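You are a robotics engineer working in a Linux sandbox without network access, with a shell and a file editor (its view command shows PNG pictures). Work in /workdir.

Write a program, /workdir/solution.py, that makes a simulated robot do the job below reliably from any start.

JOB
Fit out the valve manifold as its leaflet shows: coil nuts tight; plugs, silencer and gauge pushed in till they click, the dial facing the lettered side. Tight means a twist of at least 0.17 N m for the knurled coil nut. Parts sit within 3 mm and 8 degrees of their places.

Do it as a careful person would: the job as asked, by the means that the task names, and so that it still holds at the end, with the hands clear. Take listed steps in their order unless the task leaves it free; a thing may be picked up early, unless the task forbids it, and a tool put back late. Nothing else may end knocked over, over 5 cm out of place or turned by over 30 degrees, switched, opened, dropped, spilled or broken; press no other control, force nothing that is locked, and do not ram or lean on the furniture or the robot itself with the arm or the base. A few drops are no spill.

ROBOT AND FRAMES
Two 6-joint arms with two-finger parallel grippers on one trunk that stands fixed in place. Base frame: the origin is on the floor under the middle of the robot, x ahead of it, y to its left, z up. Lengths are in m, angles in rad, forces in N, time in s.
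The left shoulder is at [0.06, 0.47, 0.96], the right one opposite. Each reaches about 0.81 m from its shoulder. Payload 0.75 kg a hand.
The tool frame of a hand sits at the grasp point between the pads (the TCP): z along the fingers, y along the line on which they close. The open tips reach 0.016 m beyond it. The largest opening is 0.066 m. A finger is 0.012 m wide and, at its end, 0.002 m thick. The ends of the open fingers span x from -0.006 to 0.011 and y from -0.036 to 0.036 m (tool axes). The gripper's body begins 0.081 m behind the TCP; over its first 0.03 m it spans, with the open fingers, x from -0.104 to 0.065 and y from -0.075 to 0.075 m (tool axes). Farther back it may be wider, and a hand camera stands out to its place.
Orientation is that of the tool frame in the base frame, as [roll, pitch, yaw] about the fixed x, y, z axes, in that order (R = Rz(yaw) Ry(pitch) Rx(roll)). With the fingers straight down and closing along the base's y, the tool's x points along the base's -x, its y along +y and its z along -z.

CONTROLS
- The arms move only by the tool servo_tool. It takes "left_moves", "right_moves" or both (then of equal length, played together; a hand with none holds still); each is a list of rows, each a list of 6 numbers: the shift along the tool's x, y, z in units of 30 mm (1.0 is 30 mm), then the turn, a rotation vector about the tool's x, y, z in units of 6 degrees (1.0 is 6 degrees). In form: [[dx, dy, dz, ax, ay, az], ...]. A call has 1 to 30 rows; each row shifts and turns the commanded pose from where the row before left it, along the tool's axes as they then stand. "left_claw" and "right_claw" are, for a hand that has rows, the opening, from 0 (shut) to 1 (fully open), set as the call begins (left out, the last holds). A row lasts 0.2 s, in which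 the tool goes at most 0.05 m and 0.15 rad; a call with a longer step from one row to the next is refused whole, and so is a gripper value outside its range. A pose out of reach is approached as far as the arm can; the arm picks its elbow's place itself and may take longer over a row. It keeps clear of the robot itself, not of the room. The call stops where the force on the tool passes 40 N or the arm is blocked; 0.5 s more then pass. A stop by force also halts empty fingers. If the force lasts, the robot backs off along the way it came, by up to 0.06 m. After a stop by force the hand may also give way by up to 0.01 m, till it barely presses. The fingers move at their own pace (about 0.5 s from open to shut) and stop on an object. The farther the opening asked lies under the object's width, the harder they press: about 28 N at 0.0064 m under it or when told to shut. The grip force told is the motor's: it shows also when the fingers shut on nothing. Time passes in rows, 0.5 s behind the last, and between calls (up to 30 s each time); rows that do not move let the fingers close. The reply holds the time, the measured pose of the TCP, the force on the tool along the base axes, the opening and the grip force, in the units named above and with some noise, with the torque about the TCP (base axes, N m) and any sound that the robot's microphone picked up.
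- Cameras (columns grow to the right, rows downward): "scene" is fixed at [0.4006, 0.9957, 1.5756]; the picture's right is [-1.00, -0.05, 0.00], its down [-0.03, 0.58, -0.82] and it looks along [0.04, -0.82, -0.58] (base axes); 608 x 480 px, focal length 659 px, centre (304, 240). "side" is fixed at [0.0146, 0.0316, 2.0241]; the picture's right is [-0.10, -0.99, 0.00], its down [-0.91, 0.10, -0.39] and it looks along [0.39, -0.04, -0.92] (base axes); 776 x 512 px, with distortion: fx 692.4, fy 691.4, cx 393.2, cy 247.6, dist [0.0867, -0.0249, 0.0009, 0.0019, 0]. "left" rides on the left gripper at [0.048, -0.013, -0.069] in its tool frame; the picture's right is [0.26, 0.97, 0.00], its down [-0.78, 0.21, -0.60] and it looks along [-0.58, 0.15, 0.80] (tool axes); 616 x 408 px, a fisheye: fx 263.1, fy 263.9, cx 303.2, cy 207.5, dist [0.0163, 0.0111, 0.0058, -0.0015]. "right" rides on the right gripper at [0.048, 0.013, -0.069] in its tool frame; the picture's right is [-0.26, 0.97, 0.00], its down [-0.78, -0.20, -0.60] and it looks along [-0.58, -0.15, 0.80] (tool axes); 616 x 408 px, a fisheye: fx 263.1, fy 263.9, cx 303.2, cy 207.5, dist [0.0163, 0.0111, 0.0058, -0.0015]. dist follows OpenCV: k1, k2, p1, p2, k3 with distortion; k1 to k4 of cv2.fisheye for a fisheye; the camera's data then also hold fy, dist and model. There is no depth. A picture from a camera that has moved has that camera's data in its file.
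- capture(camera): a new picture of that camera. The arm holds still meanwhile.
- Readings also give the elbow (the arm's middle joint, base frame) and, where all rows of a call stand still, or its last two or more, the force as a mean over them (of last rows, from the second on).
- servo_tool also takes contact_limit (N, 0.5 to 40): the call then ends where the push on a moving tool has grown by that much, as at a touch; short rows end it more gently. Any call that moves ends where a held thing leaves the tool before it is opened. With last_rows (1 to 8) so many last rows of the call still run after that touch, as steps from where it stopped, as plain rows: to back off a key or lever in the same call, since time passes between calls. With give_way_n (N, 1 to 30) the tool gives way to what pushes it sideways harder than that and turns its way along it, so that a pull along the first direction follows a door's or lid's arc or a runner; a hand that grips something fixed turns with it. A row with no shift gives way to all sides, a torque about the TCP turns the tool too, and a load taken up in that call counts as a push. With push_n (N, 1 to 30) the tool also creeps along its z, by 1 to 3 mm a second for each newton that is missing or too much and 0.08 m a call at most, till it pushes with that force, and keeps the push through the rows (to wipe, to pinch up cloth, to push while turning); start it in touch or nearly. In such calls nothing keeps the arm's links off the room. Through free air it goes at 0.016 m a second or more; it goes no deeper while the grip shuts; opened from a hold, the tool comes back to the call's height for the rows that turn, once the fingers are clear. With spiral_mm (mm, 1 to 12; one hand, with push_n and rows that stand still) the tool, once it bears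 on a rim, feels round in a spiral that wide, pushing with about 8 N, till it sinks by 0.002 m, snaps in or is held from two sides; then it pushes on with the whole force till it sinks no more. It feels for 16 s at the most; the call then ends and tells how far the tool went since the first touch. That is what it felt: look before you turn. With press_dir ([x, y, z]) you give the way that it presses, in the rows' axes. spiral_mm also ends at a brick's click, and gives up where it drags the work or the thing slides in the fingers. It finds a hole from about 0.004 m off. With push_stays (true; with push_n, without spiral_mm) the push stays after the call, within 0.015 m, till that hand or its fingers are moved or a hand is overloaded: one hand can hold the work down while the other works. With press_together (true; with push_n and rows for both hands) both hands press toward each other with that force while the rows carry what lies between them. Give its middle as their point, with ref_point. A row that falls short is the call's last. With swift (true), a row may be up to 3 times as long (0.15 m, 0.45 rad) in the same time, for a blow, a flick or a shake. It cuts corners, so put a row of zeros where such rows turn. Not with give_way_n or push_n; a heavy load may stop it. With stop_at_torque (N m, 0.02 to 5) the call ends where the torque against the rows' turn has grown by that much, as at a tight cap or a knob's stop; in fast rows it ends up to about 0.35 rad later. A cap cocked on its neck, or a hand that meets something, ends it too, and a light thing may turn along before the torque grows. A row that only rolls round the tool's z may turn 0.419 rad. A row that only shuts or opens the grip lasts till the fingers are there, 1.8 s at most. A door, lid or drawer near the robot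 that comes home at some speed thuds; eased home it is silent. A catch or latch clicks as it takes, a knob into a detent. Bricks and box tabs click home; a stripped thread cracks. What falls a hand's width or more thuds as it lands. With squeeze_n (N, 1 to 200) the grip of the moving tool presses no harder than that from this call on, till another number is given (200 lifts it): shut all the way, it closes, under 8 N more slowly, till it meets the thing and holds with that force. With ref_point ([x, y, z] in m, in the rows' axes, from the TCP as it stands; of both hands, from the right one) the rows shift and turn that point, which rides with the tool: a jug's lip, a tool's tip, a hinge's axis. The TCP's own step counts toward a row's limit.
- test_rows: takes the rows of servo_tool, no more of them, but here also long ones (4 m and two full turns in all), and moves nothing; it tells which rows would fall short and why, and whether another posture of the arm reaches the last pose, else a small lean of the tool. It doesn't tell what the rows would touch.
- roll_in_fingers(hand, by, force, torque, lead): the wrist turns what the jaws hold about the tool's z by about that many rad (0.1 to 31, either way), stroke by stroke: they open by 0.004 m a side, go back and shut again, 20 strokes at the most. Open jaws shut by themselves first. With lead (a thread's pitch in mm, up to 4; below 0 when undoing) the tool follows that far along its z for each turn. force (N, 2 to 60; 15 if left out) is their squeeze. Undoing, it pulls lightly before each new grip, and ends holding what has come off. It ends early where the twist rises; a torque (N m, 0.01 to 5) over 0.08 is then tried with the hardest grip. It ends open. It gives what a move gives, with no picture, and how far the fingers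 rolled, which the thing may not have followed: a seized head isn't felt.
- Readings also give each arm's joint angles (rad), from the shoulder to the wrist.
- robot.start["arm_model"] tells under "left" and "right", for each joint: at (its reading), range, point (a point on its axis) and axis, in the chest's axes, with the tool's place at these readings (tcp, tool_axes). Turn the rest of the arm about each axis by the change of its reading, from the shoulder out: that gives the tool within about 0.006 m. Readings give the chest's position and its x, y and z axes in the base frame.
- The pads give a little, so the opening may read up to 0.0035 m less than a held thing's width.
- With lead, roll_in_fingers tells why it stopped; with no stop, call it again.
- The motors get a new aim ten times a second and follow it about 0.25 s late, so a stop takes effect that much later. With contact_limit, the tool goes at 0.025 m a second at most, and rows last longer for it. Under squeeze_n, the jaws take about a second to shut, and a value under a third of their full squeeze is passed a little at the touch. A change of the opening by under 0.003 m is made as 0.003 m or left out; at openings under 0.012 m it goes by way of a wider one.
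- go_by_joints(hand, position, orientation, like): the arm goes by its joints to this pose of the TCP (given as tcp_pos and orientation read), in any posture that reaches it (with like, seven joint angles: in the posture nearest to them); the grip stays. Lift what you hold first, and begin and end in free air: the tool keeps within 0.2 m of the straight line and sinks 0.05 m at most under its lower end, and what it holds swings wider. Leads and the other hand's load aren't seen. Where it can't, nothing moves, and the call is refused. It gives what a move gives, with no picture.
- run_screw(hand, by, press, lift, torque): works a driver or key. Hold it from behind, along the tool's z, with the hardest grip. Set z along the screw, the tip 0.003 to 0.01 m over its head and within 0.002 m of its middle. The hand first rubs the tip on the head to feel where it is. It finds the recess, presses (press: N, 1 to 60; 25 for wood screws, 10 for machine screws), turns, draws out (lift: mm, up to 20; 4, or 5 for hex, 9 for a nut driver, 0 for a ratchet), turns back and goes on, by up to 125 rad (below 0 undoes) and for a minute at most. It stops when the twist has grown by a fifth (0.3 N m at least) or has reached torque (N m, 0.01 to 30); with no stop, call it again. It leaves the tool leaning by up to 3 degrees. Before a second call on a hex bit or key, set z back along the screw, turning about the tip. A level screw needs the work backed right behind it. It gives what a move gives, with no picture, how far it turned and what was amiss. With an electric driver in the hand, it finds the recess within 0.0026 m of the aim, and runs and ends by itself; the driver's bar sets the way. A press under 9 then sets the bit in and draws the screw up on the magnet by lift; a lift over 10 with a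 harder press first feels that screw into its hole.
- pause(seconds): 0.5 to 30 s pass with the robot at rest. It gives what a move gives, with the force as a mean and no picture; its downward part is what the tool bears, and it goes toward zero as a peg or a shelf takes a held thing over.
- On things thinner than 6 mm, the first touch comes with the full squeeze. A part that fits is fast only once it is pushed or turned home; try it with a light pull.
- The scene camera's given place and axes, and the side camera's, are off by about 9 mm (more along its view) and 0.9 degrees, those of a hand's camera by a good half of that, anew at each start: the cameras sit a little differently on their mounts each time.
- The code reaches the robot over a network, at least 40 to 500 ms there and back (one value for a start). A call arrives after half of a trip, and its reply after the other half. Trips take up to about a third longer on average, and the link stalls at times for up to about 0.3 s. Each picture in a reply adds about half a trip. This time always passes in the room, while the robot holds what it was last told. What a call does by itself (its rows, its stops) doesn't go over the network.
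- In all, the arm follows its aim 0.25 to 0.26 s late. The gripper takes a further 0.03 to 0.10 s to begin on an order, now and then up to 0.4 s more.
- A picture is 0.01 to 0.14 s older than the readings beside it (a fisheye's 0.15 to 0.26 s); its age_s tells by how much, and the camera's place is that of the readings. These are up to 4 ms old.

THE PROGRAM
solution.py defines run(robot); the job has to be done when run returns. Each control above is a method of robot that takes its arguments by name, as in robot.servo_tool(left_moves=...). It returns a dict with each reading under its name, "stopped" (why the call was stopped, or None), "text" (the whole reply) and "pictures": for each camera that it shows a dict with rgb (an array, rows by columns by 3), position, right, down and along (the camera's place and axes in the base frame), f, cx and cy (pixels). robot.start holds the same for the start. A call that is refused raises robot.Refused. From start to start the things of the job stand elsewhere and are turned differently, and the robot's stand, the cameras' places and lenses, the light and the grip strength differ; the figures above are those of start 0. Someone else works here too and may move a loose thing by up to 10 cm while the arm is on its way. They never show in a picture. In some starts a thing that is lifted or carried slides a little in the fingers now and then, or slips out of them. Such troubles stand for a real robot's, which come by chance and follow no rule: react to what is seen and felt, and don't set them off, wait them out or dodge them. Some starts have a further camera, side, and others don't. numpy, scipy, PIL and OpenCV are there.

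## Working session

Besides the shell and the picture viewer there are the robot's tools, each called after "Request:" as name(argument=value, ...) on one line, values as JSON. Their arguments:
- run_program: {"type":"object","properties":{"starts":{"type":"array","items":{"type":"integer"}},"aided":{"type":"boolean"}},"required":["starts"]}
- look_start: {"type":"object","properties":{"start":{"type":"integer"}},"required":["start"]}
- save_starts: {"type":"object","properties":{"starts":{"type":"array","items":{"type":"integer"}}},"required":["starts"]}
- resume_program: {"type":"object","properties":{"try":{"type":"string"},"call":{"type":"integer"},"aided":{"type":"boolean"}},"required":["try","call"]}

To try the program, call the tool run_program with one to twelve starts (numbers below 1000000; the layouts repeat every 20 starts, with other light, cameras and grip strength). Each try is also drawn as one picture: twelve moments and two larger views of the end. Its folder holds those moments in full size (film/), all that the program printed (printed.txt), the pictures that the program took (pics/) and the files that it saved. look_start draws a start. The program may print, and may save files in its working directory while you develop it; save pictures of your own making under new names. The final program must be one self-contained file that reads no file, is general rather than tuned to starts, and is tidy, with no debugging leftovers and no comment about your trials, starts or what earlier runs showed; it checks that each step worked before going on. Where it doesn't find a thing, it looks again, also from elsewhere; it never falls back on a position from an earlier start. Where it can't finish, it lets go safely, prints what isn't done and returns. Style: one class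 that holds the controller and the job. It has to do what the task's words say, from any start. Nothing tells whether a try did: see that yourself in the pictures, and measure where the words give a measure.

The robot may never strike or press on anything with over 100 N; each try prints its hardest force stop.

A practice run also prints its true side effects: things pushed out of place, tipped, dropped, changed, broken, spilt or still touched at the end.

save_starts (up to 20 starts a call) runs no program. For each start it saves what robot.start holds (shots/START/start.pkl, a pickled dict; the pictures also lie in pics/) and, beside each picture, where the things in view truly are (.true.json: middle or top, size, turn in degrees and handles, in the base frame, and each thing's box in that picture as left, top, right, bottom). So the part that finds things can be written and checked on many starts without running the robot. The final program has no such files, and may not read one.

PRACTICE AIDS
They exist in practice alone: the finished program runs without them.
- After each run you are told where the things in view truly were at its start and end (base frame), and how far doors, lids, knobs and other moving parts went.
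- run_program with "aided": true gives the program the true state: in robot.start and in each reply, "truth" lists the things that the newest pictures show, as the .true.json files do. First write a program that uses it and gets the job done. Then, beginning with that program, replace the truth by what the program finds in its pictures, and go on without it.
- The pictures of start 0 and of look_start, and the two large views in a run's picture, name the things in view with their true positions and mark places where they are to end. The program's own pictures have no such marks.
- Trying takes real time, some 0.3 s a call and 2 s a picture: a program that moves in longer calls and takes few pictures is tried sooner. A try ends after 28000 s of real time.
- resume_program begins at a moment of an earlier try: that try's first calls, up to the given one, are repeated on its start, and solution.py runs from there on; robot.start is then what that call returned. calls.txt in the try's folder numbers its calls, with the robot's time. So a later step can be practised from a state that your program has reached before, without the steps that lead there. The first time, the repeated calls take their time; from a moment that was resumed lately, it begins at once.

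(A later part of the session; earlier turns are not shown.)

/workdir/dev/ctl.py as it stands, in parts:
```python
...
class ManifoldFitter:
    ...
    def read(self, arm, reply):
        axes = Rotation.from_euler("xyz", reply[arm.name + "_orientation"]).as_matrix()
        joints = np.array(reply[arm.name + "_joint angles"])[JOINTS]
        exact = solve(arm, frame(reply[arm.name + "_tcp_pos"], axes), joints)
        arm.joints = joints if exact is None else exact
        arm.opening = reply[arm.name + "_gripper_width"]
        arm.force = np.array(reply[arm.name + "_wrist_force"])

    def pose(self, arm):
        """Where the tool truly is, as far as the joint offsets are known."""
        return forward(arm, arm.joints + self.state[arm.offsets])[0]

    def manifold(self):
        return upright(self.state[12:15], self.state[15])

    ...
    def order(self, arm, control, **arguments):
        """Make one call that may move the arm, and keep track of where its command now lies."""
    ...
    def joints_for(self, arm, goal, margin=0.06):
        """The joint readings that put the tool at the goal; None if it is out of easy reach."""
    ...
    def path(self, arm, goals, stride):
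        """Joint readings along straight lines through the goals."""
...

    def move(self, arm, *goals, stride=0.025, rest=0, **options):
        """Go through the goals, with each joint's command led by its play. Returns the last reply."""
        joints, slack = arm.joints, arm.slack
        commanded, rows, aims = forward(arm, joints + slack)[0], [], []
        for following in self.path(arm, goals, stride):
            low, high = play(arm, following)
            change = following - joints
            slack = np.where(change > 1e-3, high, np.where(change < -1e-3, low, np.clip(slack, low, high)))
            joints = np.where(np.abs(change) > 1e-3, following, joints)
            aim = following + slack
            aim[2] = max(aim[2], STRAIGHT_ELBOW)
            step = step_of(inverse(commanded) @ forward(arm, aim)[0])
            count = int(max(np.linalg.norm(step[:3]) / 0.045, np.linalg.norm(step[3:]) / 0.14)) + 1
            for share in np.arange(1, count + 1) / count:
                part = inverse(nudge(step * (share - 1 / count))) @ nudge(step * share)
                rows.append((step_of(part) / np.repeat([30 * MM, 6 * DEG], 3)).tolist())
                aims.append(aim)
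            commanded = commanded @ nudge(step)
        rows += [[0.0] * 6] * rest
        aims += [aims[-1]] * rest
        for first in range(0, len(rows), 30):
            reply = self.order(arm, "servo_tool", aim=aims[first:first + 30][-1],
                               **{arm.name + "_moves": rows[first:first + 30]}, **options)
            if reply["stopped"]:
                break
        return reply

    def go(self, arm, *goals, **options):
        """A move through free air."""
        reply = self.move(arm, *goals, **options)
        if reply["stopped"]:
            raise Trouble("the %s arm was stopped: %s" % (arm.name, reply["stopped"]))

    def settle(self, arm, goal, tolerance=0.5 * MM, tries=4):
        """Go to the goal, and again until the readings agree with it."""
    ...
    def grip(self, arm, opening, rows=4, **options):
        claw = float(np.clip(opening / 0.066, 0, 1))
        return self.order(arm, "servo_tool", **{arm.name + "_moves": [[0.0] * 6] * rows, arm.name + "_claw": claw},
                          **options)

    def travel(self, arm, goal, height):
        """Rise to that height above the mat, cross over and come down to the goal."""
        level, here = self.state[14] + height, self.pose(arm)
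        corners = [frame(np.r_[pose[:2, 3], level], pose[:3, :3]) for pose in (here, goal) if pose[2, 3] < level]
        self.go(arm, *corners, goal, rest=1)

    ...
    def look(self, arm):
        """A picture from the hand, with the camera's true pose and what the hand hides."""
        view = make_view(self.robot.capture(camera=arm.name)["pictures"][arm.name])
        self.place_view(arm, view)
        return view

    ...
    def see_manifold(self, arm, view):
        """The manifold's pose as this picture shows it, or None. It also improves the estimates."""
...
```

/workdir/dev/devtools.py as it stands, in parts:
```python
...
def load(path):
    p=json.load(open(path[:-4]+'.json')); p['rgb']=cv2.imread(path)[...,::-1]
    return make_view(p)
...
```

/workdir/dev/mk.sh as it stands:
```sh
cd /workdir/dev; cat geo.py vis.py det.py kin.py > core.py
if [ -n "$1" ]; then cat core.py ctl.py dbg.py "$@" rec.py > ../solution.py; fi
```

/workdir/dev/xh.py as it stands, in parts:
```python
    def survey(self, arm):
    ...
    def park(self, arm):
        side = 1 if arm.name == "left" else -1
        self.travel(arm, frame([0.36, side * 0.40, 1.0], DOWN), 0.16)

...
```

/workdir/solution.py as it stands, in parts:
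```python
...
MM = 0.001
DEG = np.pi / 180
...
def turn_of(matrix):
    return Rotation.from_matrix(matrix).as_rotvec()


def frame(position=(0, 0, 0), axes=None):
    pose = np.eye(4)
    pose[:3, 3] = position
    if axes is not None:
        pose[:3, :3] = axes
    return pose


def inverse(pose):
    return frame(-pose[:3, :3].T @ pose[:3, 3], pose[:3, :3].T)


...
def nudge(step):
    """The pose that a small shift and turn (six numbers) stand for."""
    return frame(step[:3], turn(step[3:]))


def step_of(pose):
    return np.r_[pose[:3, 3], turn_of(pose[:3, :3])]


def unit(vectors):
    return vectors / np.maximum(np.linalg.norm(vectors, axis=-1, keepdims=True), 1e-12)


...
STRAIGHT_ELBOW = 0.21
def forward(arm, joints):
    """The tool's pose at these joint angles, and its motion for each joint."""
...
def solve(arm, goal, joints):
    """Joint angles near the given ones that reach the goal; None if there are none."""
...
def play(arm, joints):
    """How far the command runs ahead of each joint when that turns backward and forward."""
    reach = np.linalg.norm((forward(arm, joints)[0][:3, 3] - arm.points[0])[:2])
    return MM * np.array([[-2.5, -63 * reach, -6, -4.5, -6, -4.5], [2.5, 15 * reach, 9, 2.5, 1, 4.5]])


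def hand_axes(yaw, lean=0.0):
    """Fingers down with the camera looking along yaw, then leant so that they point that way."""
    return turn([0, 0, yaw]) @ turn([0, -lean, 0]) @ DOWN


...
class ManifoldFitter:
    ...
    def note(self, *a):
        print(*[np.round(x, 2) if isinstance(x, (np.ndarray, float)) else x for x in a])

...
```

```bash
cd /workdir/dev; cat x1.py x2.py x3.py; cat devtools.py; cat mont.py; tail -40 ../runs/009_start2/printed.txt; ls ../runs
```

```text
    def survey(self, arm):
        side = 1 if arm.name == "left" else -1
        centre = self.state[12:15].copy()
        toward = np.arctan2(*(centre - arm.points[0])[1::-1])
        for back, lateral, height, yaw, lean in ((0.13, 0, 0.2, 0, 10), (0.15, 0.06, 0.15, -35, 5), (0.06, -0.05, 0.17, 30, 25), (0.07, 0, 0.15, 0, 25)):
            p = centre + turn([0, 0, toward]) @ [-back, lateral * side, height]
            self.go(arm, frame(p, hand_axes(toward + side * yaw * DEG, lean * DEG)), rest=1)
            view = self.look(arm)
            self.learn_mount(arm, view)
            self.see_manifold(arm, view)

    def park(self, arm):
        side = 1 if arm.name == "left" else -1
        self.travel(arm, frame([0.36, side * 0.40, 1.0], DOWN), 0.16)

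    def work(self):
        left, right = self.arms
        for name in ("scene", "side"):
            if name in self.robot.start["pictures"]:
                view = make_view(self.robot.start["pictures"][name])
                fit = find_manifold(view, view.pose, self.body)
                if fit is not None:
                    W = view.pose @ fit.pose
                    self.state[12:] = np.r_[W[:3, 3], heading(W)]
                    break
        self.note(self.state)
        for arm in self.arms:
            self.park(arm)
            self.survey(arm)
            if arm is left: self.park(arm)
        arm = right
        M = self.manifold()
        axes = hand_axes(48 * DEG, 35 * DEG)
        tips = apply(M, [0.022, 0, 0.050])
        G = frame(tips - axes[:, 2] * 0.008, axes)
        self.grip(arm, 0.034)
        H = G @ frame([0, 0, -0.05])
        self.travel(arm, H, 0.14)
        self.settle(arm, H)
        view = self.look(arm); M2 = self.see_manifold(arm, view)
        G = M2 @ inverse(M) @ G
        self.go(arm, G @ frame([0, 0, -0.012]), stride=0.01)
        self.settle(arm, G)
        self.look(arm)
        self.grip(arm, 0, rows=6)
        view = self.look(arm); M = self.see_manifold(arm, view)
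        G = self.pose(arm)
        for d in ([-0.01, 0, 0], [-0.03, 0, 0], [-0.08, 0, 0], [-0.135, 0, 0], [-0.135, 0.06, 0], [-0.135, 0.12, 0]):
            self.move(arm, frame(d) @ G, stride=0.008)
            self.state[12:14] = apply(self.pose(arm) @ inverse(G), M[:3, 3])[:2]
            view = self.look(arm); self.see_manifold(arm, view)
        self.grip(arm, 0.034)
        self.go(arm, self.pose(arm) @ frame([0, 0, -0.06]))
        view = self.look(arm); self.see_manifold(arm, view)
        self.park(arm)


def run(robot):
    ManifoldFitter(robot).work()
        arm = right
        self.park(arm); self.survey(arm)
        M = self.manifold()
        G = frame([0.40, -0.08, 0.90], DOWN)
        self.go(arm, frame([0, 0, 0.03]) @ G, G)
        def series(name, f, n=8):
            out = []
            for i in range(n):
                a = arm.joints; P = self.pose(arm); r = f(); self.read(arm, r)
                out.append(np.r_[(arm.joints - a) * 1000, (self.pose(arm) - P)[:3, 3] * 1000])
            print(name); print(np.round(out, 1))
        r = self.robot
        series('zero1', lambda: r.servo_tool(right_moves=[[0] * 6]))
        series('zero5', lambda: r.servo_tool(right_moves=[[0] * 6] * 5))
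        series('pause', lambda: r.pause(seconds=0.5))
        series('down2/1', lambda: r.servo_tool(right_moves=[[0, 0, 2 / 30, 0, 0, 0]]))
        series('down2/8', lambda: r.servo_tool(right_moves=[[0, 0, 2 / 240, 0, 0, 0]] * 8))
        series('down2/1+3', lambda: r.servo_tool(right_moves=[[0, 0, 2 / 30, 0, 0, 0]] + [[0] * 6] * 3))
        series('side.5', lambda: r.servo_tool(right_moves=[[0, 0.5 / 30, 0, 0, 0, 0]]), 12)
        series('fwd.5', lambda: r.servo_tool(right_moves=[[0.5 / 30, 0, 0, 0, 0, 0]]), 12)
        self.grip(arm, 0)
        axes = hand_axes(50 * DEG, 20 * DEG)
        G = frame(apply(M, [0, -0.110, 0.022]) - axes[:, 2] * TIP, axes)
        self.travel(arm, frame([0, 0, 0.05]) @ G, 0.14)
        self.see_manifold(arm, self.look(arm))
        self.go(arm, G, stride=0.01)
        for i in range(1, 13):
            o = r.servo_tool(right_moves=[list(np.r_[axes.T @ [0, 0.002 / 0.03, 0], 0, 0, 0])] * 3); self.read(arm, o)
            print(np.round(inverse(M) @ self.pose(arm) @ [0, 0, TIP, 1] * 1000, 1), arm.force, o['stopped'])
        self.see_manifold(arm, self.look(arm))
        self.go(arm, frame([0, -0.01, 0]) @ self.pose(arm), frame([0, -0.01, 0.08]) @ self.pose(arm))
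        self.see_manifold(arm, self.look(arm))
        arm = right; r = self.robot
        self.park(arm); self.survey(arm)
        M = self.manifold()
        axes = hand_axes(37 * DEG, 24 * DEG)
        G = frame(apply(M, [0.022, -0.056, 0.053]) - axes[:, 2] * 0.012 - axes[:, 0] * 0.003, axes)
        self.grip(arm, 0.034)
        H = G @ frame([0, 0, -0.05])
        self.travel(arm, H, 0.14)
        M2 = self.see_manifold(arm, self.look(arm))
        G = M2 @ inverse(M) @ G
        self.go(arm, G @ frame([0, 0, -0.012]), stride=0.01)
        self.settle(arm, G, tries=2)
        self.grip(arm, 0, rows=6)
        self.see_manifold(arm, self.look(arm))
        G = self.pose(arm); M = self.manifold()
        def pull(d, n):
            for i in range(n):
                o = r.servo_tool(right_moves=[list(np.r_[axes.T @ np.array(d) / 0.03 / 3, 0, 0, 0])] * 3); self.read(arm, o)
                print(np.round((self.pose(arm) - G)[:3, 3] * 1000, 1), np.round(turn_of(self.pose(arm)[:3, :3] @ G[:3, :3].T) / DEG, 1), np.round(turn([0, 0, -37 * DEG]) @ arm.force, 1), o['right_wrist_torque'], o['right_gripper_width'], o['right_gripper_force'], o['stopped'])
                if o['stopped']: break
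            self.state[12:14] = apply(self.pose(arm) @ inverse(G), M[:3, 3])[:2]
            self.see_manifold(arm, self.look(arm))
        pull(0.005 * axes[:, 1], 9)
        pull([-0.005, 0, 0], 10)
        pull([0, 0, 0.005], 7)
        pull([-0.005, 0, 0], 10)
        self.grip(arm, 0.034)
        self.go(arm, self.pose(arm) @ frame([0, 0, -0.06]))
        view = self.look(arm); self.see_manifold(arm, view)
        self.park(arm)
from core import *
import json, pickle
np.set_printoptions(precision=2,suppress=True,linewidth=170)
def load(path):
    p=json.load(open(path[:-4]+'.json')); p['rgb']=cv2.imread(path)[...,::-1]
    return make_view(p)
COL=[(255,255,0),(0,255,0),(0,255,255),(255,255,255),(255,0,255),(0,128,255)]
def draw(view,seens,sc=3,gain=1.0,rot=True,crop=None):
    im=cv2.resize(np.clip(view.rgb[...,::-1]*gain,0,255).astype(np.uint8),None,fx=sc,fy=sc,interpolation=cv2.INTER_CUBIC)
    for s in seens:
        for p,t in zip(s.pixels,s.tints):
            q=(p+0.5)*sc-0.5
            cv2.circle(im,(int(round(q[0]*16)),int(round(q[1]*16))),14,COL[t],-1,cv2.LINE_AA,4)
    if crop is not None:
        P=np.vstack([s.pixels for s in seens]); a=np.maximum(P.min(0)-crop,0); b=np.minimum(P.max(0)+crop,view.size)
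        im=im[int(a[1]*sc):int(b[1]*sc),int(a[0]*sc):int(b[0]*sc)]
    return cv2.rotate(im,cv2.ROTATE_180) if rot and view.model=='fisheye' else im
def tile(ims,out,cols=2):
    H=max(i.shape[0] for i in ims);W=max(i.shape[1] for i in ims)
    ims=[cv2.copyMakeBorder(i,0,H-i.shape[0],0,W-i.shape[1],0) for i in ims]
    while len(ims)%cols: ims.append(ims[0]*0)
    cv2.imwrite(out,np.vstack([np.hstack(ims[i:i+cols]) for i in range(0,len(ims),cols)]))
def bundle(make,par,views,poses,free,reaches=(6,4,3,2,2),covers=None,verbose=True,posesig=None,extra=None):
    """joint fit of shape parameters and poses (object in camera frame)"""
    par=dict(par); poses=list(poses); p0=list(poses)
    for reach in reaches:
        sh=make(par); n=len(free); N=n+6*len(views); H=np.zeros((N,N)); g=np.zeros(N); rs=[]
        E0=np.vstack([s.edges for s in sh]); dE=[]
        for k in free:
            for eps in (1e-3,-1e-3):
                E=np.vstack([s.edges for s in make({**par,k:par[k]+eps})])
                if len(E)==len(E0): break
            dE.append((E[:,:3]-E0[:,:3])/eps)
        from scipy.spatial import cKDTree
        tr=cKDTree(E0[:,:3])
        for i,(v,T) in enumerate(zip(views,poses)):
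            s=outline(v,sh,T,covers[i] if covers else ()); off,w=match_edges(v,s,reach); idx=tr.query(s.points)[1]
            w=w*np.clip(1-(off/(reach+0.5))**2,0,1)**2/(1+(off/1.0)**2)
            J=np.zeros((len(off),N))
            for j in range(n): J[:,j]=np.sum((project(v,apply(T,s.points+dE[j][idx]*0.01))-s.pixels)*s.normals,1)/0.01
            for j in range(6):
                d=np.zeros(6);d[j]=1e-5
                J[:,n+6*i+j]=np.sum((project(v,apply(T@nudge(d),s.points))-s.pixels)*s.normals,1)/1e-5
            H+=J.T@(J*w[:,None]); g+=J.T@(w*off); rs.append((np.sqrt((w*off**2).sum()/w.sum()),np.mean((w>0.1)&(abs(off)<1))))
            if posesig is not None:
                sl=slice(n+6*i,n+6*i+6); W=np.diag(1/np.array(posesig)**2); H[sl,sl]+=W; g[sl]-=W@step_of(inverse(p0[i])@T)
        H[np.arange(n),np.arange(n)]+=0.5
        d=np.linalg.solve(H+1e-3*np.eye(N),g)
        for j,k in enumerate(free): par[k]+=d[j]
        poses=[T@nudge(d[n+6*i:n+6*i+6]) for i,T in enumerate(poses)]
    if verbose: print(np.array(rs).T); print({k:round(float(par[k]),2) for k in free})
    return par,poses
import cv2,numpy as np,sys
def m(names,out,sc=1.5,cols=2,crop=None):
    ims=[]
    for n in names:
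        im=cv2.imread(n)
        if crop: im=im[crop[1]:crop[3],crop[0]:crop[2]]
        im=cv2.resize(cv2.rotate(im,cv2.ROTATE_180) if ('left' in n or 'right' in n) else im,None,fx=sc,fy=sc,interpolation=cv2.INTER_CUBIC)
        cv2.putText(im,n.split('/')[-1],(5,20),0,0.6,(0,255,255),2); ims.append(im)
    H=max(i.shape[0] for i in ims);W=max(i.shape[1] for i in ims)
    ims=[cv2.copyMakeBorder(i,0,H-i.shape[0],0,W-i.shape[1],0) for i in ims]
    while len(ims)%cols: ims.append(ims[0]*0)
    cv2.imwrite(out,np.vstack([np.hstack(ims[i:i+cols]) for i in range(0,len(ims),cols)]))
if __name__=='__main__':
    m(sys.argv[4:],sys.argv[1],float(sys.argv[2]),int(sys.argv[3]))
[-2.5 -0.3  0. ] [-1.   0.  -2.6] [-14.1 -11.1  -4.6] [0.5, -0.08, 0.01] 0.0125 33.2 None
[-3.3 -0.3  0.2] [-1.2  0.2 -2.9] [-22.7 -11.5  -4.4] [0.47, -0.12, -0.08] 0.0125 33.2 None
[-3.7  0.1  0.5] [-1.6  0.1 -3. ] [-20.5 -14.5  -3.6] [0.44, 0.02, 0.03] 0.0125 33.6 None
[-9.8  8.6  1.1] [-1.5  0.1 -2.8] [-24.4 -10.9  -4.5] [0.25, -0.2, -0.1] 0.0125 33.1 None
fit007 manifold sup 0.79 616 [539.32 -22.5  746.88] [-0.31 -0.34 -2.51]
absorb 60.18 [ -2.28  -0.43   5.69  -4.96  21.38 -62.54] [540.05 -24.49 745.97 -14.35]
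absorb 3.37 [ -0.3    2.88   1.31  -6.25  22.77 -59.47] [539.17 -21.92 745.43 -45.31]
[-10.9  11.2  -0.4] [-1.4  0.  -2.7] [ 13.7 -11.2   0.1] [0.02, 0.59, 0.03] 0.0125 33.1 None
[-11.4  11.2  -0.2] [-1.  -0.8 -2.7] [ 24.3 -12.5   0.3] [0.09, 0.39, 0.03] 0.0125 32.9 None
[-14.5  10.   -0.2] [-0.9 -1.  -3.2] [ 26.7 -13.6  -1. ] [0.15, 0.23, -0.08] 0.0129 32.8 None
[-17.2   9.4  -0.4] [-1.  -1.1 -3.4] [ 26.8 -13.8  -0.6] [0.14, 0.24, -0.08] 0.0129 32.5 None
[-20.8   8.2  -0.3] [-0.9 -1.  -3.4] [ 25.1 -14.4  -1.8] [0.13, 0.25, -0.12] 0.0129 33.0 None
[-24.8   7.6  -0.3] [-1.  -1.  -3.4] [ 19.  -14.7  -2. ] [0.29, -0.03, -0.04] 0.0129 33.0 None
[-27.4   6.8  -0.1] [-1.1 -1.2 -3.6] [ 24.9 -15.9  -1. ] [0.08, 0.31, -0.01] 0.0129 33.1 None
[-30.4   6.3  -0.3] [-0.9 -1.2 -3.8] [ 24.5 -16.1  -1.2] [0.08, 0.27, -0.07] 0.0129 33.3 None
[-35.5   5.4  -0.1] [-1.1 -1.2 -4.1] [ 23.8 -16.2  -1.9] [0.11, 0.22, -0.06] 0.0129 33.3 None
[-39.    4.9  -0.1] [-1.1 -1.1 -4.1] [ 24.  -15.7  -0.9] [0.08, 0.26, -0.07] 0.0129 32.7 None
fit008 manifold sup 0.73 607 [519.65 -23.04 745.8 ] [  0.13  -0.19 -10.87]
absorb 476.87 [  2.8    4.82  15.63 -10.12   7.05 -51.67] [ 514.14  -24.46  740.32 -118.1 ]
absorb 0.8 [ -0.3    3.33   1.    -6.06  23.17 -59.61] [ 519.4   -23.17  745.27 -189.75]
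[-41.6   4.5  -0.1] [-1.4 -0.8 -4.2] [ 17.  -15.8  -4.8] [0.43, -0.21, -0.05] 0.0129 33.7 None
[-43.7   4.4  -0.4] [-1.8 -0.4 -4.2] [ 15.1 -15.3  -5.1] [0.33, -0.2, -0.05] 0.0129 32.7 None
[-46.2   4.3  -0.2] [-2.2 -0.1 -4. ] [ 21.4 -15.8  -7.4] [0.37, -0.26, 0.02] 0.0129 32.7 None
[-49.8   4.3  -0. ] [-2.7  0.5 -3.7] [ 11.  -15.2 -10.8] [0.4, -0.21, 0.0] 0.0129 33.2 None
[-52.4   4.2   0.3] [-3.2  1.  -3.5] [  7.1 -14.8  -9. ] [0.34, -0.23, 0.0] 0.0129 33.0 None
[-53.9   4.2   0.4] [-3.5  1.2 -3.5] [ 14.  -13.  -10.7] [0.34, -0.23, -0.03] 0.0129 32.9 None
[-56.7   4.    0.5] [-3.9  1.7 -3.3] [ 12.5 -12.8 -12. ] [0.31, -0.16, -0.02] 0.0129 33.7 None
fit009 manifold sup 0.64 529 [507.52 -23.47 745.77] [  0.01  -0.22 -16.46]
absorb 283.48 [ 25.22   1.33  -3.    -4.79  28.58 -63.29] [ 488.13  -15.25  747.57 -208.89]
absorb 0.7 [ -0.3    3.57   0.58  -5.82  23.47 -59.65] [ 507.32  -23.39  745.31 -287.  ]
[-58.3   4.5   0.5] [-4.   1.4 -2.9] [ 33.5 -12.9  -8.2] [0.03, 0.49, -0.01] 0.0129 32.7 None
[-58.5   4.1   0.2] [-3.9  1.2 -2.9] [-4.9 -1.5 -0.1] [0.14, 0.09, 0.1] 0.0129 33.1 stopped in row 3 (right hand): the force on the tool passed its limit at 40 N (the readings are from after the stop); the commanded pose is now the measured one
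fit010 manifold sup 0.62 523 [506.35 -23.47 745.37] [ -0.04  -0.21 -17.02]
absorb 149.34 [  3.57   2.95   4.08  -5.75  20.66 -59.24] [ 495.94  -25.76  744.65 -288.08]
absorb 0.43 [ -0.3    3.66   0.82  -5.61  23.23 -59.51] [ 506.1   -23.4   745.2  -296.89]
 [76.4] r servo 4 {'right_claw': 0.5151515151515151} p [509.6 -83.5 812.9] sl [  0 -38   5   1  -3  -5] F [-1 -1 -1] w 33.8 
 [77.7] r servo 3  p [488.1 -93.5 852.9] sl [ -1 -67  13   5  -1   1] F [10 10 -4] w 33.8 
fit011 manifold sup 0.81 708 [506.71 -23.   745.52] [  0.03   0.3  -17.  ]
absorb 1.28 [ -0.22   2.42   0.71  -5.86  24.3  -59.81] [ 506.56  -23.27  745.94 -296.54]
 [82.8] r servo 18  p [ 358.  -398.8  998.8] sl [ -1 -12  -3  -8  10   3] F [9 4 1] w 33.8 
002_start6
003_start4
004_start6
005_start1
005_start16
006_start2
006_start9
007_start2
008_start2
009_start2
```

View /workdir/start0/pics/000_side.png

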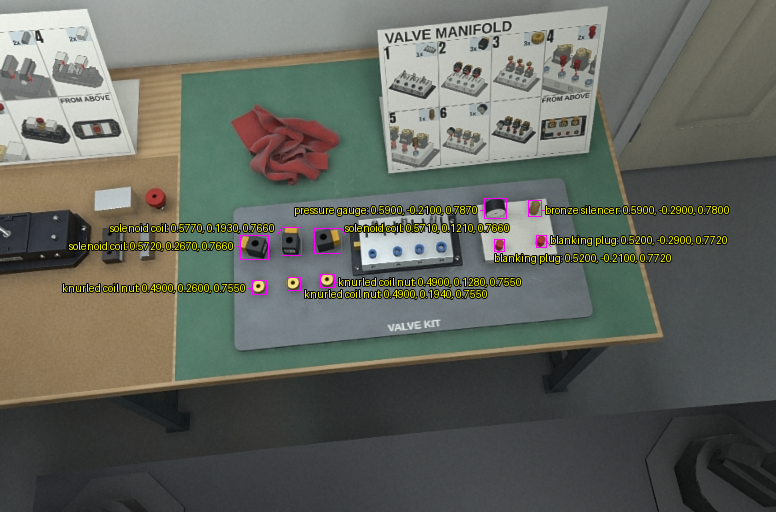

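View /workdir/start0/pics/000_scene.png

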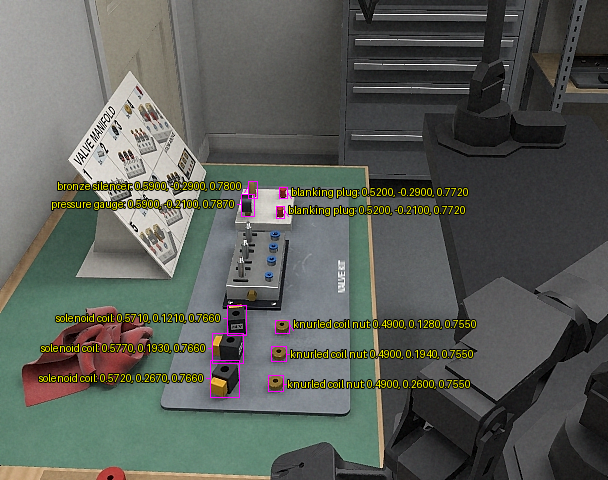

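```bash
cd /workdir/dev; python3 - <<'E'
s=open('ctl.py').read()
a=s.index('    def move(self, arm'); b=s.index('    def go(self, arm')
s=s[:a]+'''    def drive(self, arm, aims, rest=0, **options):
        """Lead the arm's command through these joint angles. Returns the last reply."""
        commanded, rows, reached = forward(arm, arm.joints + arm.slack)[0], [], []
        for aim in aims:
            aim = np.r_[aim[:2], max(aim[2], STRAIGHT_ELBOW), aim[3:]]
            step = step_of(inverse(commanded) @ forward(arm, aim)[0])
            count = int(max(np.linalg.norm(step[:3]) / 0.045, np.linalg.norm(step[3:]) / 0.14)) + 1
            for share in np.arange(1, count + 1) / count:
                part = inverse(nudge(step * (share - 1 / count))) @ nudge(step * share)
                rows.append((step_of(part) / np.repeat([30 * MM, 6 * DEG], 3)).tolist())
                reached.append(aim)
            commanded = commanded @ nudge(step)
        rows += [[0.0] * 6] * rest
        reached += [reached[-1]] * rest
        for first in range(0, len(rows), 30):
            reply = self.order(arm, "servo_tool", aim=reached[first:first + 30][-1],
                               **{arm.name + "_moves": rows[first:first + 30]}, **options)
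            if reply["stopped"]:
                break
        return reply

    def move(self, arm, *goals, stride=0.025, **options):
        """Go through the goals, with each joint's command led by its play. Returns the last reply."""
        joints, slack, aims = arm.joints, arm.slack, []
        for following in self.path(arm, goals, stride):
            low, high = play(arm, following)
            change = following - joints
            slack = np.where(change > 1e-3, high, np.where(change < -1e-3, low, np.clip(slack, low, high)))
            joints = np.where(np.abs(change) > 1e-3, following, joints)
            aims.append(following + slack)
        return self.drive(arm, aims, **options)

'''+s[b:]
open('ctl.py','w').write(s)
E
cat > x4.py <<'E'
        arm = right
        self.park(arm); self.survey(arm)
        home = self.manifold()
        self.take_manifold(arm)
        G = self.pose(arm); M = self.manifold()
        rel = inverse(G) @ M
        for d in ([-0.03, -0.008], [-0.148, -0.008], [-0.148, 0.096]):
            self.haul(arm, G, G[:2, 3] + d)
            W = self.pose(arm) @ rel
            self.state[12:14] = W[:2, 3]
            self.see_manifold(arm, self.look(arm))
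        self.relax(arm)
        self.grip(arm, 0.066)
        self.go(arm, self.pose(arm) @ frame([0, 0, -0.06]))
        self.see_manifold(arm, self.look(arm))
        self.park(arm)

    def take_manifold(self, arm):
        grasp = frame(np.array([-32, -3, 60]) * MM, hand_axes(0, 35 * DEG))
        self.grip(arm, 0.066)
        self.travel(arm, self.manifold() @ grasp @ frame([0, 0, -0.035]), 0.14)
        M = self.see_manifold(arm, self.look(arm))
        self.go(arm, M @ grasp @ frame([0, 0, -0.014]), stride=0.01, rest=1)
        self.settle(arm, M @ grasp @ frame([0, 0, -0.014]), tolerance=1 * MM, tries=2)
        self.go(arm, M @ grasp, stride=0.005, rest=1)
        self.note(step_of(inverse(M @ grasp) @ self.pose(arm)) * 1000)
        self.grip(arm, 0, rows=4)
        M = self.see_manifold(arm, self.look(arm))
        self.note(step_of(inverse(M @ grasp) @ self.pose(arm)) * 1000)

    def relax(self, arm):
        self.drive(arm, [arm.joints + arm.slack * k + play(arm, arm.joints).mean(0) * (1 - k) for k in (0.6, 0.3, 0)], rest=1)

    def haul(self, arm, start, end):
        COMPLIANCE = np.array([6.4, 3, 2.4, 13, 13, 60]) * 1e-3
        way = unit(end - self.pose(arm)[:2, 3])
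        force = 12 * way
        for _ in range(25):
            left = (end - self.pose(arm)[:2, 3]) @ way
            if left < 3 * MM:
                return
            target = end - way * max(left - 0.015, 0)
            joints = self.joints_for(arm, frame(np.r_[target, start[2, 3]], start[:3, :3]))
            rates = forward(arm, joints)[1][:2]
            low, high = play(arm, joints)
            lead = np.where(rates.T @ way * 0 + np.linalg.solve(forward(arm, joints)[1], np.r_[way, 0, 0, 0, 0]) > 0, high, low)
            aim, first = joints + lead + COMPLIANCE * (force @ rates), arm.joints + arm.slack
            reply = self.drive(arm, [first + (aim - first) * k / 5 for k in range(1, 6)])
            arm.slack = 0 * aim if reply["stopped"] else aim - arm.joints
            miss = target - self.pose(arm)[:2, 3]
            force = force + 0.6 * np.linalg.solve(rates * COMPLIANCE @ rates.T + 0.5 * MM * np.eye(2), miss)
            force /= max(1, np.linalg.norm(force) / 30)
            self.note('   miss', miss * 1000, 'force', force, 'rot', turn_of(self.pose(arm)[:3, :3] @ start[:3, :3].T) / DEG, 'tau', forward(arm, arm.joints)[1].T @ np.r_[arm.force, reply[arm.name + '_wrist_torque']])
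E
sh mk.sh xh.py x4.py xt.py; python3 -c "import ast;ast.parse(open('/workdir/solution.py').read())"
```

```text
(no output)
```

Request:
run_program(starts=[2])

```text
start 2: the program ran to its end; ended at 75 s after 42 calls; force stops 0; side effects: none; picture: runs/010_start2/film.png
truly, at the start (base frame, m): solenoid coil middle [0.572, 0.267, 0.766], turned -20.0 degrees; solenoid coil middle [0.577, 0.193, 0.766], turned -98.0 degrees; solenoid coil middle [0.571, 0.121, 0.766], turned -170.0 degrees; knurled coil nut middle [0.49, 0.26, 0.755], turned -90.0 degrees; knurled coil nut middle [0.49, 0.194, 0.755], turned -90.0 degrees; knurled coil nut middle [0.49, 0.128, 0.755], turned -90.0 degrees; pressure gauge middle [0.59, -0.21, 0.787], turned -90.0 degrees; blanking plug middle [0.52, -0.21, 0.772], turned -90.0 degrees; blanking plug middle [0.52, -0.29, 0.772], turned -90.0 degrees; bronze silencer middle [0.59, -0.29, 0.78], turned -90.0 degrees; valve kit board middle [0.52, -0.03, 0.754], turned -90.0 degrees; valve manifold middle [0.55, -0.03, 0.79], turned -90.0 degrees
truly, at the end (base frame, m): solenoid coil middle [0.572, 0.266, 0.766], turned -20.0 degrees; solenoid coil middle [0.577, 0.193, 0.766], turned -98.0 degrees; solenoid coil middle [0.571, 0.121, 0.766], turned -170.0 degrees; knurled coil nut middle [0.49, 0.26, 0.755], turned -90.0 degrees; knurled coil nut middle [0.49, 0.194, 0.755], turned -90.0 degrees; knurled coil nut middle [0.49, 0.128, 0.755], turned -90.0 degrees; pressure gauge middle [0.59, -0.21, 0.787], turned -90.0 degrees; blanking plug middle [0.52, -0.21, 0.772], turned -90.0 degrees; blanking plug middle [0.52, -0.29, 0.772], turned -90.0 degrees; bronze silencer middle [0.59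, -0.29, 0.78], turned -90.0 degrees; valve manifold middle [0.505, -0.04, 0.79], turned -90.0 degrees; valve kit board middle [0.52, -0.03, 0.754], turned -90.0 degrees
.76  1.52 -5.21 -2.35 -2.54  0.01]
 [48.8] r servo 5  p [427.6 -30.9 799.3] sl [ 10 -36  11  11   9  -1] F [2 1 0] w 0.0 stopped in row 4 (right hand): the held thing left the tool; the commanded pose is now the measured one
   miss [ 19.99 -16.87] force [-12.33  -2.13] rot [0.69 0.58 2.31] tau [-0.39 -0.34 -0.57 -0.11 -0.26  0.03]
 [50.5] r servo 5  p [395.5 -38.6 802.4] sl [  0 -27  11 -10  -7  10] F [ 6 12 -6] w 0.0 
   miss [16.5  -7.76] force [-7.35 -2.35] rot [-0.23  0.91  0.9 ] tau [ 1.68  0.97 -3.   -0.18 -2.63  0.05]
 [52.3] r servo 5  p [372.3 -44.1 803.4] sl [  5 -24   1  -1   3   7] F [ 6 12 -6] w 0.0 
   miss [ 7.9  -1.15] force [-4.63 -1.62] rot [-0.22  0.4   0.55] tau [ 1.17  1.05 -2.92 -0.33 -2.2   0.03]
 [54.1] r servo 5  p [359.1 -43.3 804.6] sl [  2 -22   1  -4   6   6] F [ 6 11 -6] w 0.0 
   miss [ 6.23 -1.32] force [-2.56 -1.22] rot [0.11 0.32 0.5 ] tau [ 0.78  1.   -2.86 -0.34 -2.33  0.06]
fit008 manifold sup 0.11 552 [396.06 -36.81 748.55] [-0.99 -0.01 -2.08]
 [56.4] r servo 5  p [351.9 -12.7 812.4] sl [  0  16  -9   9  -5 -11] F [ -3 -12   2] w 0.0 
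   miss [  8.13 -15.65] force [1.31 7.21] rot [ 2.18 -0.65  2.2 ] tau [-1.73  0.35  3.33  0.38  2.07 -0.03]
 [58.1] r servo 5  p [359.1   9.8 810.3] sl [  6  20 -15   0   8   0] F [ -3 -13   2] w 0.0 
   miss [ 2.77 -8.11] force [1.03 4.46] rot [ 1.64 -0.17  1.44] tau [-2.21  0.48  3.38  0.27  2.32 -0.02]
 [59.9] r servo 5  p [362.2  29.6 807.7] sl [ 5 14 -7  0  2  3] F [ -3 -14   3] w 0.0 
   miss [ 1.03 -5.03] force [0.61 2.62] rot [ 0.84 -0.14  0.92] tau [-2.48  0.24  3.27  0.13  2.59 -0.03]
 [61.6] r servo 5  p [363.8  47.5 807.9] sl [ 4 14 -3 -5 -4  4] F [ -4 -16   2] w 0.0 
   miss [ 0.62 -2.96] force [0.35 1.51] rot [0.52 0.08 0.39] tau [-2.45  0.97  3.85  0.29  3.01  0.02]
 [63.4] r servo 5  p [364.8  61.3 806. ] sl [ 4 14 -6 -3  2  0] F [ -4 -17   3] w 0.0 
   miss [ 0.54 -1.97] force [0.21 0.78] rot [0.43 0.11 0.31] tau [-2.59  0.49  3.46  0.1   3.15 -0.01]
fit009 manifold sup 0.15 578 [402.11  65.23 747.66] [-0.37 -0.66 -1.07]
 [65.5] r servo 4  p [365.1  62.2 808.5] sl [ -1 -16  11  -1 -11   0] F [ 3 10 -1] w 0.0 
 [67.5] r servo 4 {'right_claw': 1.0} p [365.1  62.  808.1] sl [ -1 -17   9   1  -7  -1] F [ 2  5 -2] w 66.1 
 [68.8] r servo 3  p [330.1  63.  860.4] sl [  2 -32   8   4   4   6] F [ 5 18 -4] w 66.1 
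fit010 manifold sup 0.15 966 [404.43  68.29 751.45] [ 0.32  0.52 -0.48]
 [74.6] r servo 22  p [ 360.4 -400.7  998.6] sl [ 13 -22  -8 -18   5  17] F [ 2  2 -5] w 66.1
```

```bash
cd /workdir/runs/010_start2; sed -n 18,70p printed.txt | cut -c1-230; python3 ../../dev/mont.py /tmp/m.png 0.65 2 fit005.jpg fit006.jpg fit007.jpg fit008.jpg
```

```text
absorb 0.3 [ -0.16   0.08   7.27  -7.2   19.24 -60.09] [547.1  -31.66 744.78  -8.09]
 [21.6] r servo 4 {'right_claw': 1.0} p [509.4 -70.5 896.8] sl [ -2 -36   8   4  -6  -8] F [ 9 10 -4] w 66.1 
 [25.3] r servo 14  p [493.  -36.1 831.2] sl [  1  18 -19   9  12  -7] F [2 2 5] w 66.1 
fit005 manifold sup 0.79 873 [547.2  -32.31 745.31] [-0.03 -0.7  -0.26]
absorb 4.82 [ -0.64  -2.14  11.45  -5.22  18.35 -60.79] [546.2  -32.3  744.57  -7.77]
 [27.5] r servo 4  p [504.9 -37.  811.2] sl [ -3   0  -3  -5 -11  -2] F [-10 -12   3] w 66.1 
settle [ 3.47 -1.2   3.42] [ 0.51  0.3  -0.34]
 [28.6] r servo 2  p [505.2 -35.9 812. ] sl [ -3 -48  14  -8  -9   5] F [ 9 13 -5] w 66.1 
settle [ 2.78 -0.09  2.97] [ 0.23  0.33 -0.01]
 [30.0] r servo 2  p [505.8 -35.7 816.6] sl [ -3 -39  10  -4  -7   3] F [11 15 -5] w 66.1 
 [31.6] r servo 4  p [513.4 -36.6 804. ] sl [ -2  14 -17   7   2  -5] F [-10 -12   5] w 66.1 
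[ 0.81 -0.82  0.27 -2.13 -1.13 -5.46]
 [33.3] r servo 4 {'right_claw': 0.0} p [513.8 -36.  803.8] sl [-2  7 -1  0  0 -3] F [-5 -3  6] w 58.5 
fit006 manifold sup 0.71 712 [546.81 -33.16 745.09] [-0.01 -0.72 -0.14]
absorb 6.29 [ -1.21  -3.22  14.99  -3.79  17.07 -60.3 ] [545.74 -33.03 743.96  -8.18]
[ 0.74  0.04  0.51 -1.15  2.37 -2.22]
 [35.7] r servo 5  p [502.5 -40.  803.8] sl [ 30 -38  22  18  15   6] F [26 20 -9] w 58.5 
   miss [-3.58 -0.51] force [-13.07  -3.86] rot [ 0.19 -0.47  0.29] tau [-2.23  0.94 -5.93 -1.58 -4.23 -0.21]
 [37.5] r servo 5  p [491.8 -43.3 804.4] sl [ 33 -34  18  24  21   5] F [29 20 -9] w 58.5 
   miss [-3.98 -0.12] force [-14.63  -4.56] rot [ 0.27 -0.58  0.41] tau [-3.93  0.51 -6.89 -2.01 -4.22 -0.05]
 [39.2] r servo 5  p [486.4 -44.2 804.6] sl [ 33 -33  19  27  19   2] F [ 27  18 -10] w 58.5 
   miss [-3.   -0.46] force [-15.88  -5.21] rot [ 0.17 -0.59  0.35] tau [-3.51  1.42 -5.95 -2.   -4.14 -0.21]
 [41.0] r servo 5  p [485.2 -44.8 804.9] sl [ 34 -28  13  29  22  -1] F [26 15 -9] w 58.5 
   miss [-1.8   0.15] force [-16.55  -5.46] rot [ 0.18 -0.54  0.29] tau [-4.64  1.16 -5.49 -2.07 -3.45 -0.18]
fit007 manifold sup 0.73 720 [522.04 -41.54 744.77] [-0.03 -0.63  0.5 ]
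absorb 23.2 [-12.78   1.97  11.99  -3.04  15.42 -59.46] [523.88 -46.01 742.   -18.12]
 [43.5] r servo 5  p [481.5 -50.6 803. ] sl [ 48 -39  18  22   8   7] F [ 28  16 -11] w 58.5 
   miss [-6.35  1.83] force [-14.15   0.01] rot [ 0.2  -0.47  0.19] tau [-5.71  2.48 -5.1  -1.95 -3.14 -0.02]
 [45.3] r servo 5  p [471.4 -51.3 803.7] sl [ 51 -31   6  35  12  -7] F [ 29  15 -10] w 58.5 
   miss [-4.83  2.91] force [-15.53   0.19] rot [ 0.32 -0.65  0.01] tau [-6.62  1.66 -5.69 -2.26 -2.96 -0.04]
 [47.0] r servo 5  p [462.4 -51.6 804. ] sl [ 57 -31   9  36   9  -8] F [ 29  11 -10] w 58.5 
   miss [-5.97  3.54] force [-17.25   0.42] rot [ 0.36 -0.63 -0.24] tau [-7.76  1.52 -5.21 -2.35 -2.54  0.01]
 [48.8] r servo 5  p [427.6 -30.9 799.3] sl [ 10 -36  11  11   9  -1] F [2 1 0] w 0.0 stopped in row 4 (right hand): the held thing left the tool; the commanded pose is now the measured one
   miss [ 19.99 -16.87] force [-12.33  -2.13] rot [0.69 0.58 2.31] tau [-0.39 -0.34 -0.57 -0.11 -0.26  0.03]
 [50.5] r servo 5  p [395.5 -38.6 802.4] sl [  0 -27  11 -10  -7  10] F [ 6 12 -6] w 0.0 
   miss [16.5  -7.76] force [-7.35 -2.35] rot [-0.23  0.91  0.9 ] tau [ 1.68  0.97 -3.   -0.18 -2.63  0.05]
 [52.3] r servo 5  p [372.3 -44.1 803.4] sl [  5 -24   1  -1   3   7] F [ 6 12 -6] w 0.0 
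   miss [ 7.9  -1.15] force [-4.63 -1.62] rot [-0.22  0.4   0.55] tau [ 1.17  1.05 -2.92 -0.33 -2.2   0.03]
 [54.1] r servo 5  p [359.1 -43.3 804.6] sl [  2 -22   1  -4   6   6] F [ 6 11 -6] w 0.0 
   miss [ 6.23 -1.32] force [-2.56 -1.22] rot [0.11 0.32 0.5 ] tau [ 0.78  1.   -2.86 -0.34 -2.33  0.06]
fit008 manifold sup 0.11 552 [396.06 -36.81 748.55] [-0.99 -0.01 -2.08]
 [56.4] r servo 5  p [351.9 -12.7 812.4] sl [  0  16  -9   9  -5 -11] F [ -3 -12   2] w 0.0 
   miss [  8.13 -15.65] force [1.31 7.21] rot [ 2.18 -0.65  2.2 ] tau [-1.73  0.35  3.33  0.38  2.07 -0.03]
 [58.1] r servo 5  p [359.1   9.8 810.3] sl [  6  20 -15   0   8   0] F [ -3 -13   2] w 0.0 
   miss [ 2.77 -8.11] force [1.03 4.46] rot [ 1.64 -0.17  1.44] tau [-2.21  0.48  3.38  0.27  2.32 -0.02]
 [59.9] r servo 5  p [362.2  29.6 807.7] sl [ 5 14 -7  0  2  3] F [ -3 -14   3] w 0.0 
   miss [ 1.03 -5.03] force [0.61 2.62] rot [ 0.84 -0.14  0.92] tau [-2.48  0.24  3.27  0.13  2.59 -0.03]
 [61.6] r servo 5  p [363.8  47.5 807.9] sl [ 4 14 -3 -5 -4  4] F [ -4 -16   2] w 0.0 
   miss [ 0.62 -2.96] force [0.35 1.51] rot [0.52 0.08 0.39] tau [-2.45  0.97  3.85  0.29  3.01  0.02]
 [63.4] r servo 5  p [364.8  61.3 806. ] sl [ 4 14 -6 -3  2  0] F [ -4 -17   3] w 0.0 
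   miss [ 0.54 -1.97] force [0.21 0.78] rot [0.43 0.11 0.31] tau [-2.59  0.49  3.46  0.1   3.15 -0.01]
fit009 manifold sup 0.15 578 [402.11  65.23 747.66] [-0.37 -0.66 -1.07]
 [65.5] r servo 4  p [365.1  62.2 808.5] sl [ -1 -16  11  -1 -11   0] F [ 3 10 -1] w 0.0 
```

View /tmp/m.png

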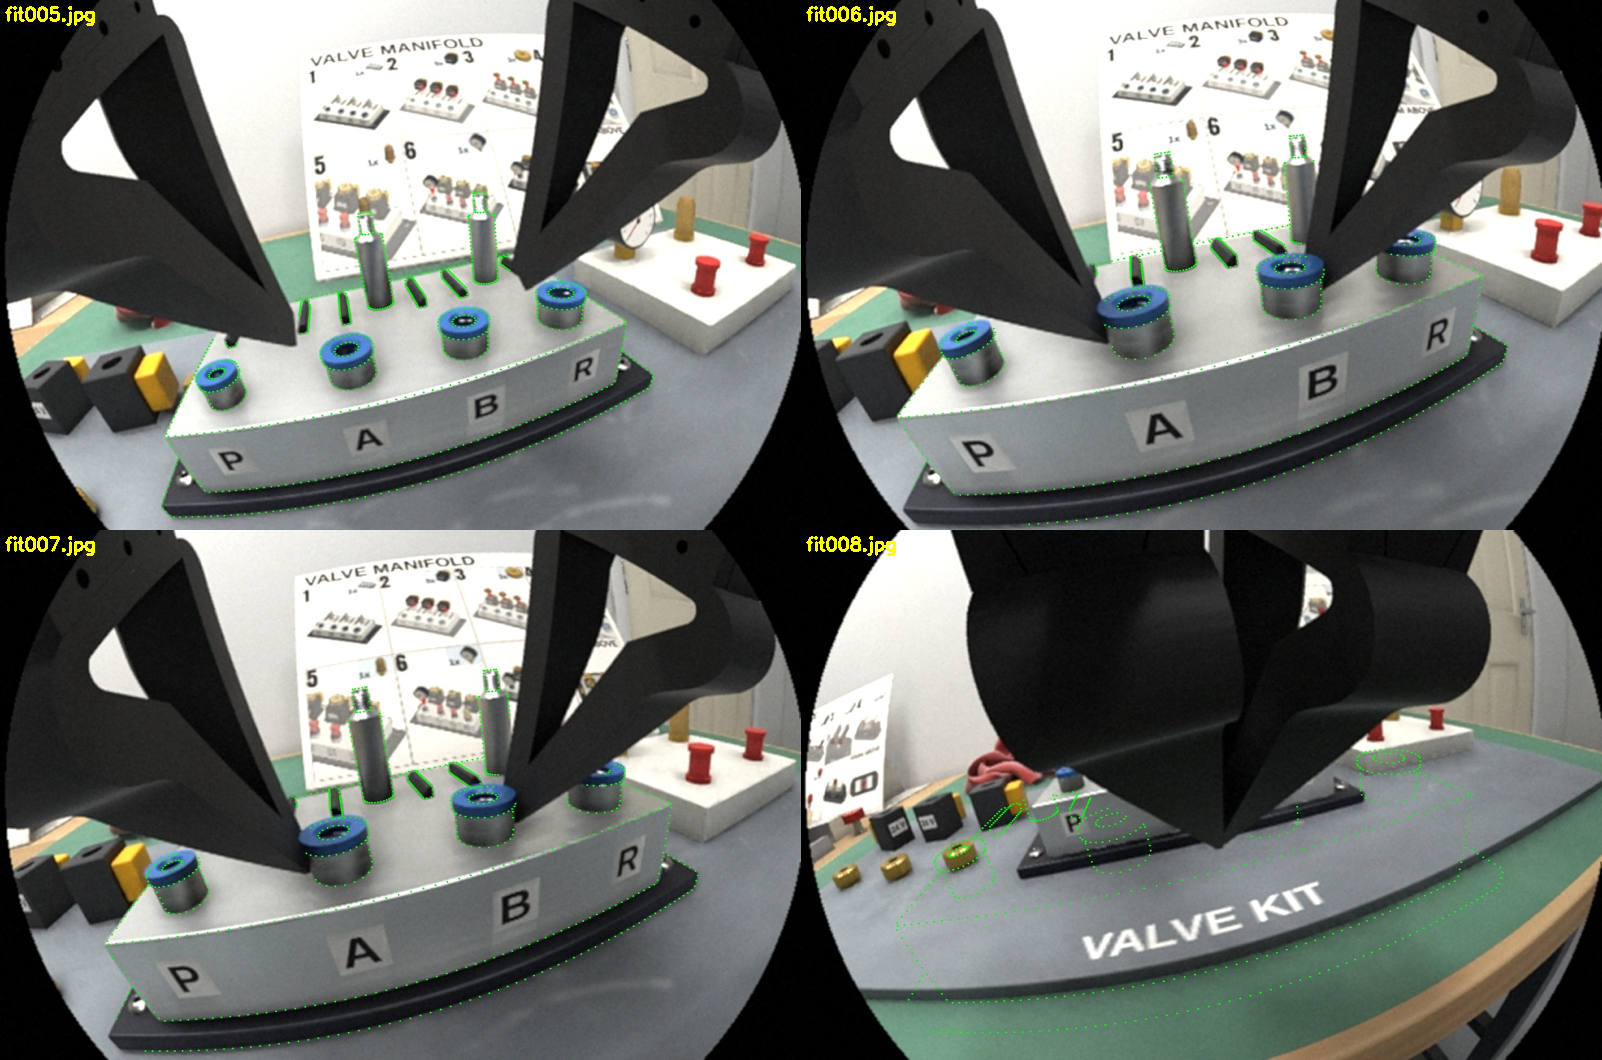

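```bash
cd /workdir/dev; cat ../shots/0/*.true.json 2>/dev/null | head -c 100; ls ../shots/0 ../shots/0/pics; python3 - <<'E'
import json,glob,pickle
import numpy as np
for s in range(20):
    f=glob.glob('/workdir/shots/%d/pics/*scene*.true.json'%s)
    d=json.load(open(f[0]))
    d=d if isinstance(d,list) else d.get('things',d)
    if s==0: print([t.get('name') for t in d])
    print(s,[(t['name'][:8],t.get('middle') or t.get('top'),t.get('size'),t.get('turn',t.get('turn_deg'))) for t in d if 'leaf' in t['name'] or 'rag' in t['name']])
st=pickle.load(open('/workdir/shots/0/start.pkl','rb'))
print(st['arm_model']['left'])
E
cat ../runs/010_start2/calls.txt | head -20
```

```text
../shots/0:
pics
start.pkl

../shots/0/pics:
000_left.json
000_left.png
000_left.true.json
000_right.json
000_right.png
000_right.true.json
000_scene.json
000_scene.png
000_scene.true.json
000_side.json
000_side.png
000_side.true.json
['solenoid coil', 'solenoid coil', 'solenoid coil', 'knurled coil nut', 'knurled coil nut', 'knurled coil nut', 'pressure gauge', 'blanking plug', 'blanking plug', 'bronze silencer']
0 []
1 []
2 []
3 []
4 [('leaflet', None, [0.42, 0.193, 0.265], None)]
5 []
6 []
7 []
8 []
9 []
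10 []
11 []
12 []
13 []
14 []
15 [('leaflet', None, [0.42, 0.193, 0.265], None)]
16 []
17 []
18 []
19 []
{'at': [-0.76376, 0.04102, 0.0, 1.52315, -0.0007, 1.61548, -0.76358], 'range': [[-3.05433, 3.05433], [-1.81514, 1.22173], [0.0, 0.0], [0.03491, 3.10669], [-3.05433, 3.05433], [-1.8326, 2.19911], [-3.05433, 3.05433]], 'point': [[0.06, 0.47, -0.048], [0.06, 0.47, 0.0], [0.06, 0.47, 0.0], [0.1119, 0.5196, 0.2973], [0.2563, 0.658, 0.2986], [0.3285, 0.7271, 0.2993], [0.3256, 0.7244, 0.1946]], 'axis': [[0.0, 0.0, -1.0], [-0.6916, 0.7223, 0.0], [0.0, 0.0, 0.0], [-0.6916, 0.7223, 0.0], [-0.7223, -0.6916, -0.0067], [-0.6916, 0.7223, 0.0007], [0.0278, 0.0257, 0.9993]], 'slides': [False, False, False, False, False, False, False], 'tcp': [0.323, 0.722, 0.0997], 'tool_axes': [[-0.9996, -0.0006, 0.0271], [-0.0013, 0.9997, -0.0257], [-0.027, -0.0257, -0.9993]]}
1 3.9 s servo_tool
2 7.5 s servo_tool
3 7.8 s capture
4 10.8 s servo_tool
5 11.0 s capture
6 15.8 s servo_tool
7 16.0 s capture
8 19.0 s servo_tool
9 19.2 s capture
10 21.6 s servo_tool
11 25.3 s servo_tool
12 25.5 s capture
13 27.5 s servo_tool
14 28.6 s servo_tool
15 30.0 s servo_tool
16 31.6 s servo_tool
17 33.3 s servo_tool
18 33.5 s capture
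19 35.7 s servo_tool
20 37.5 s servo_tool
```

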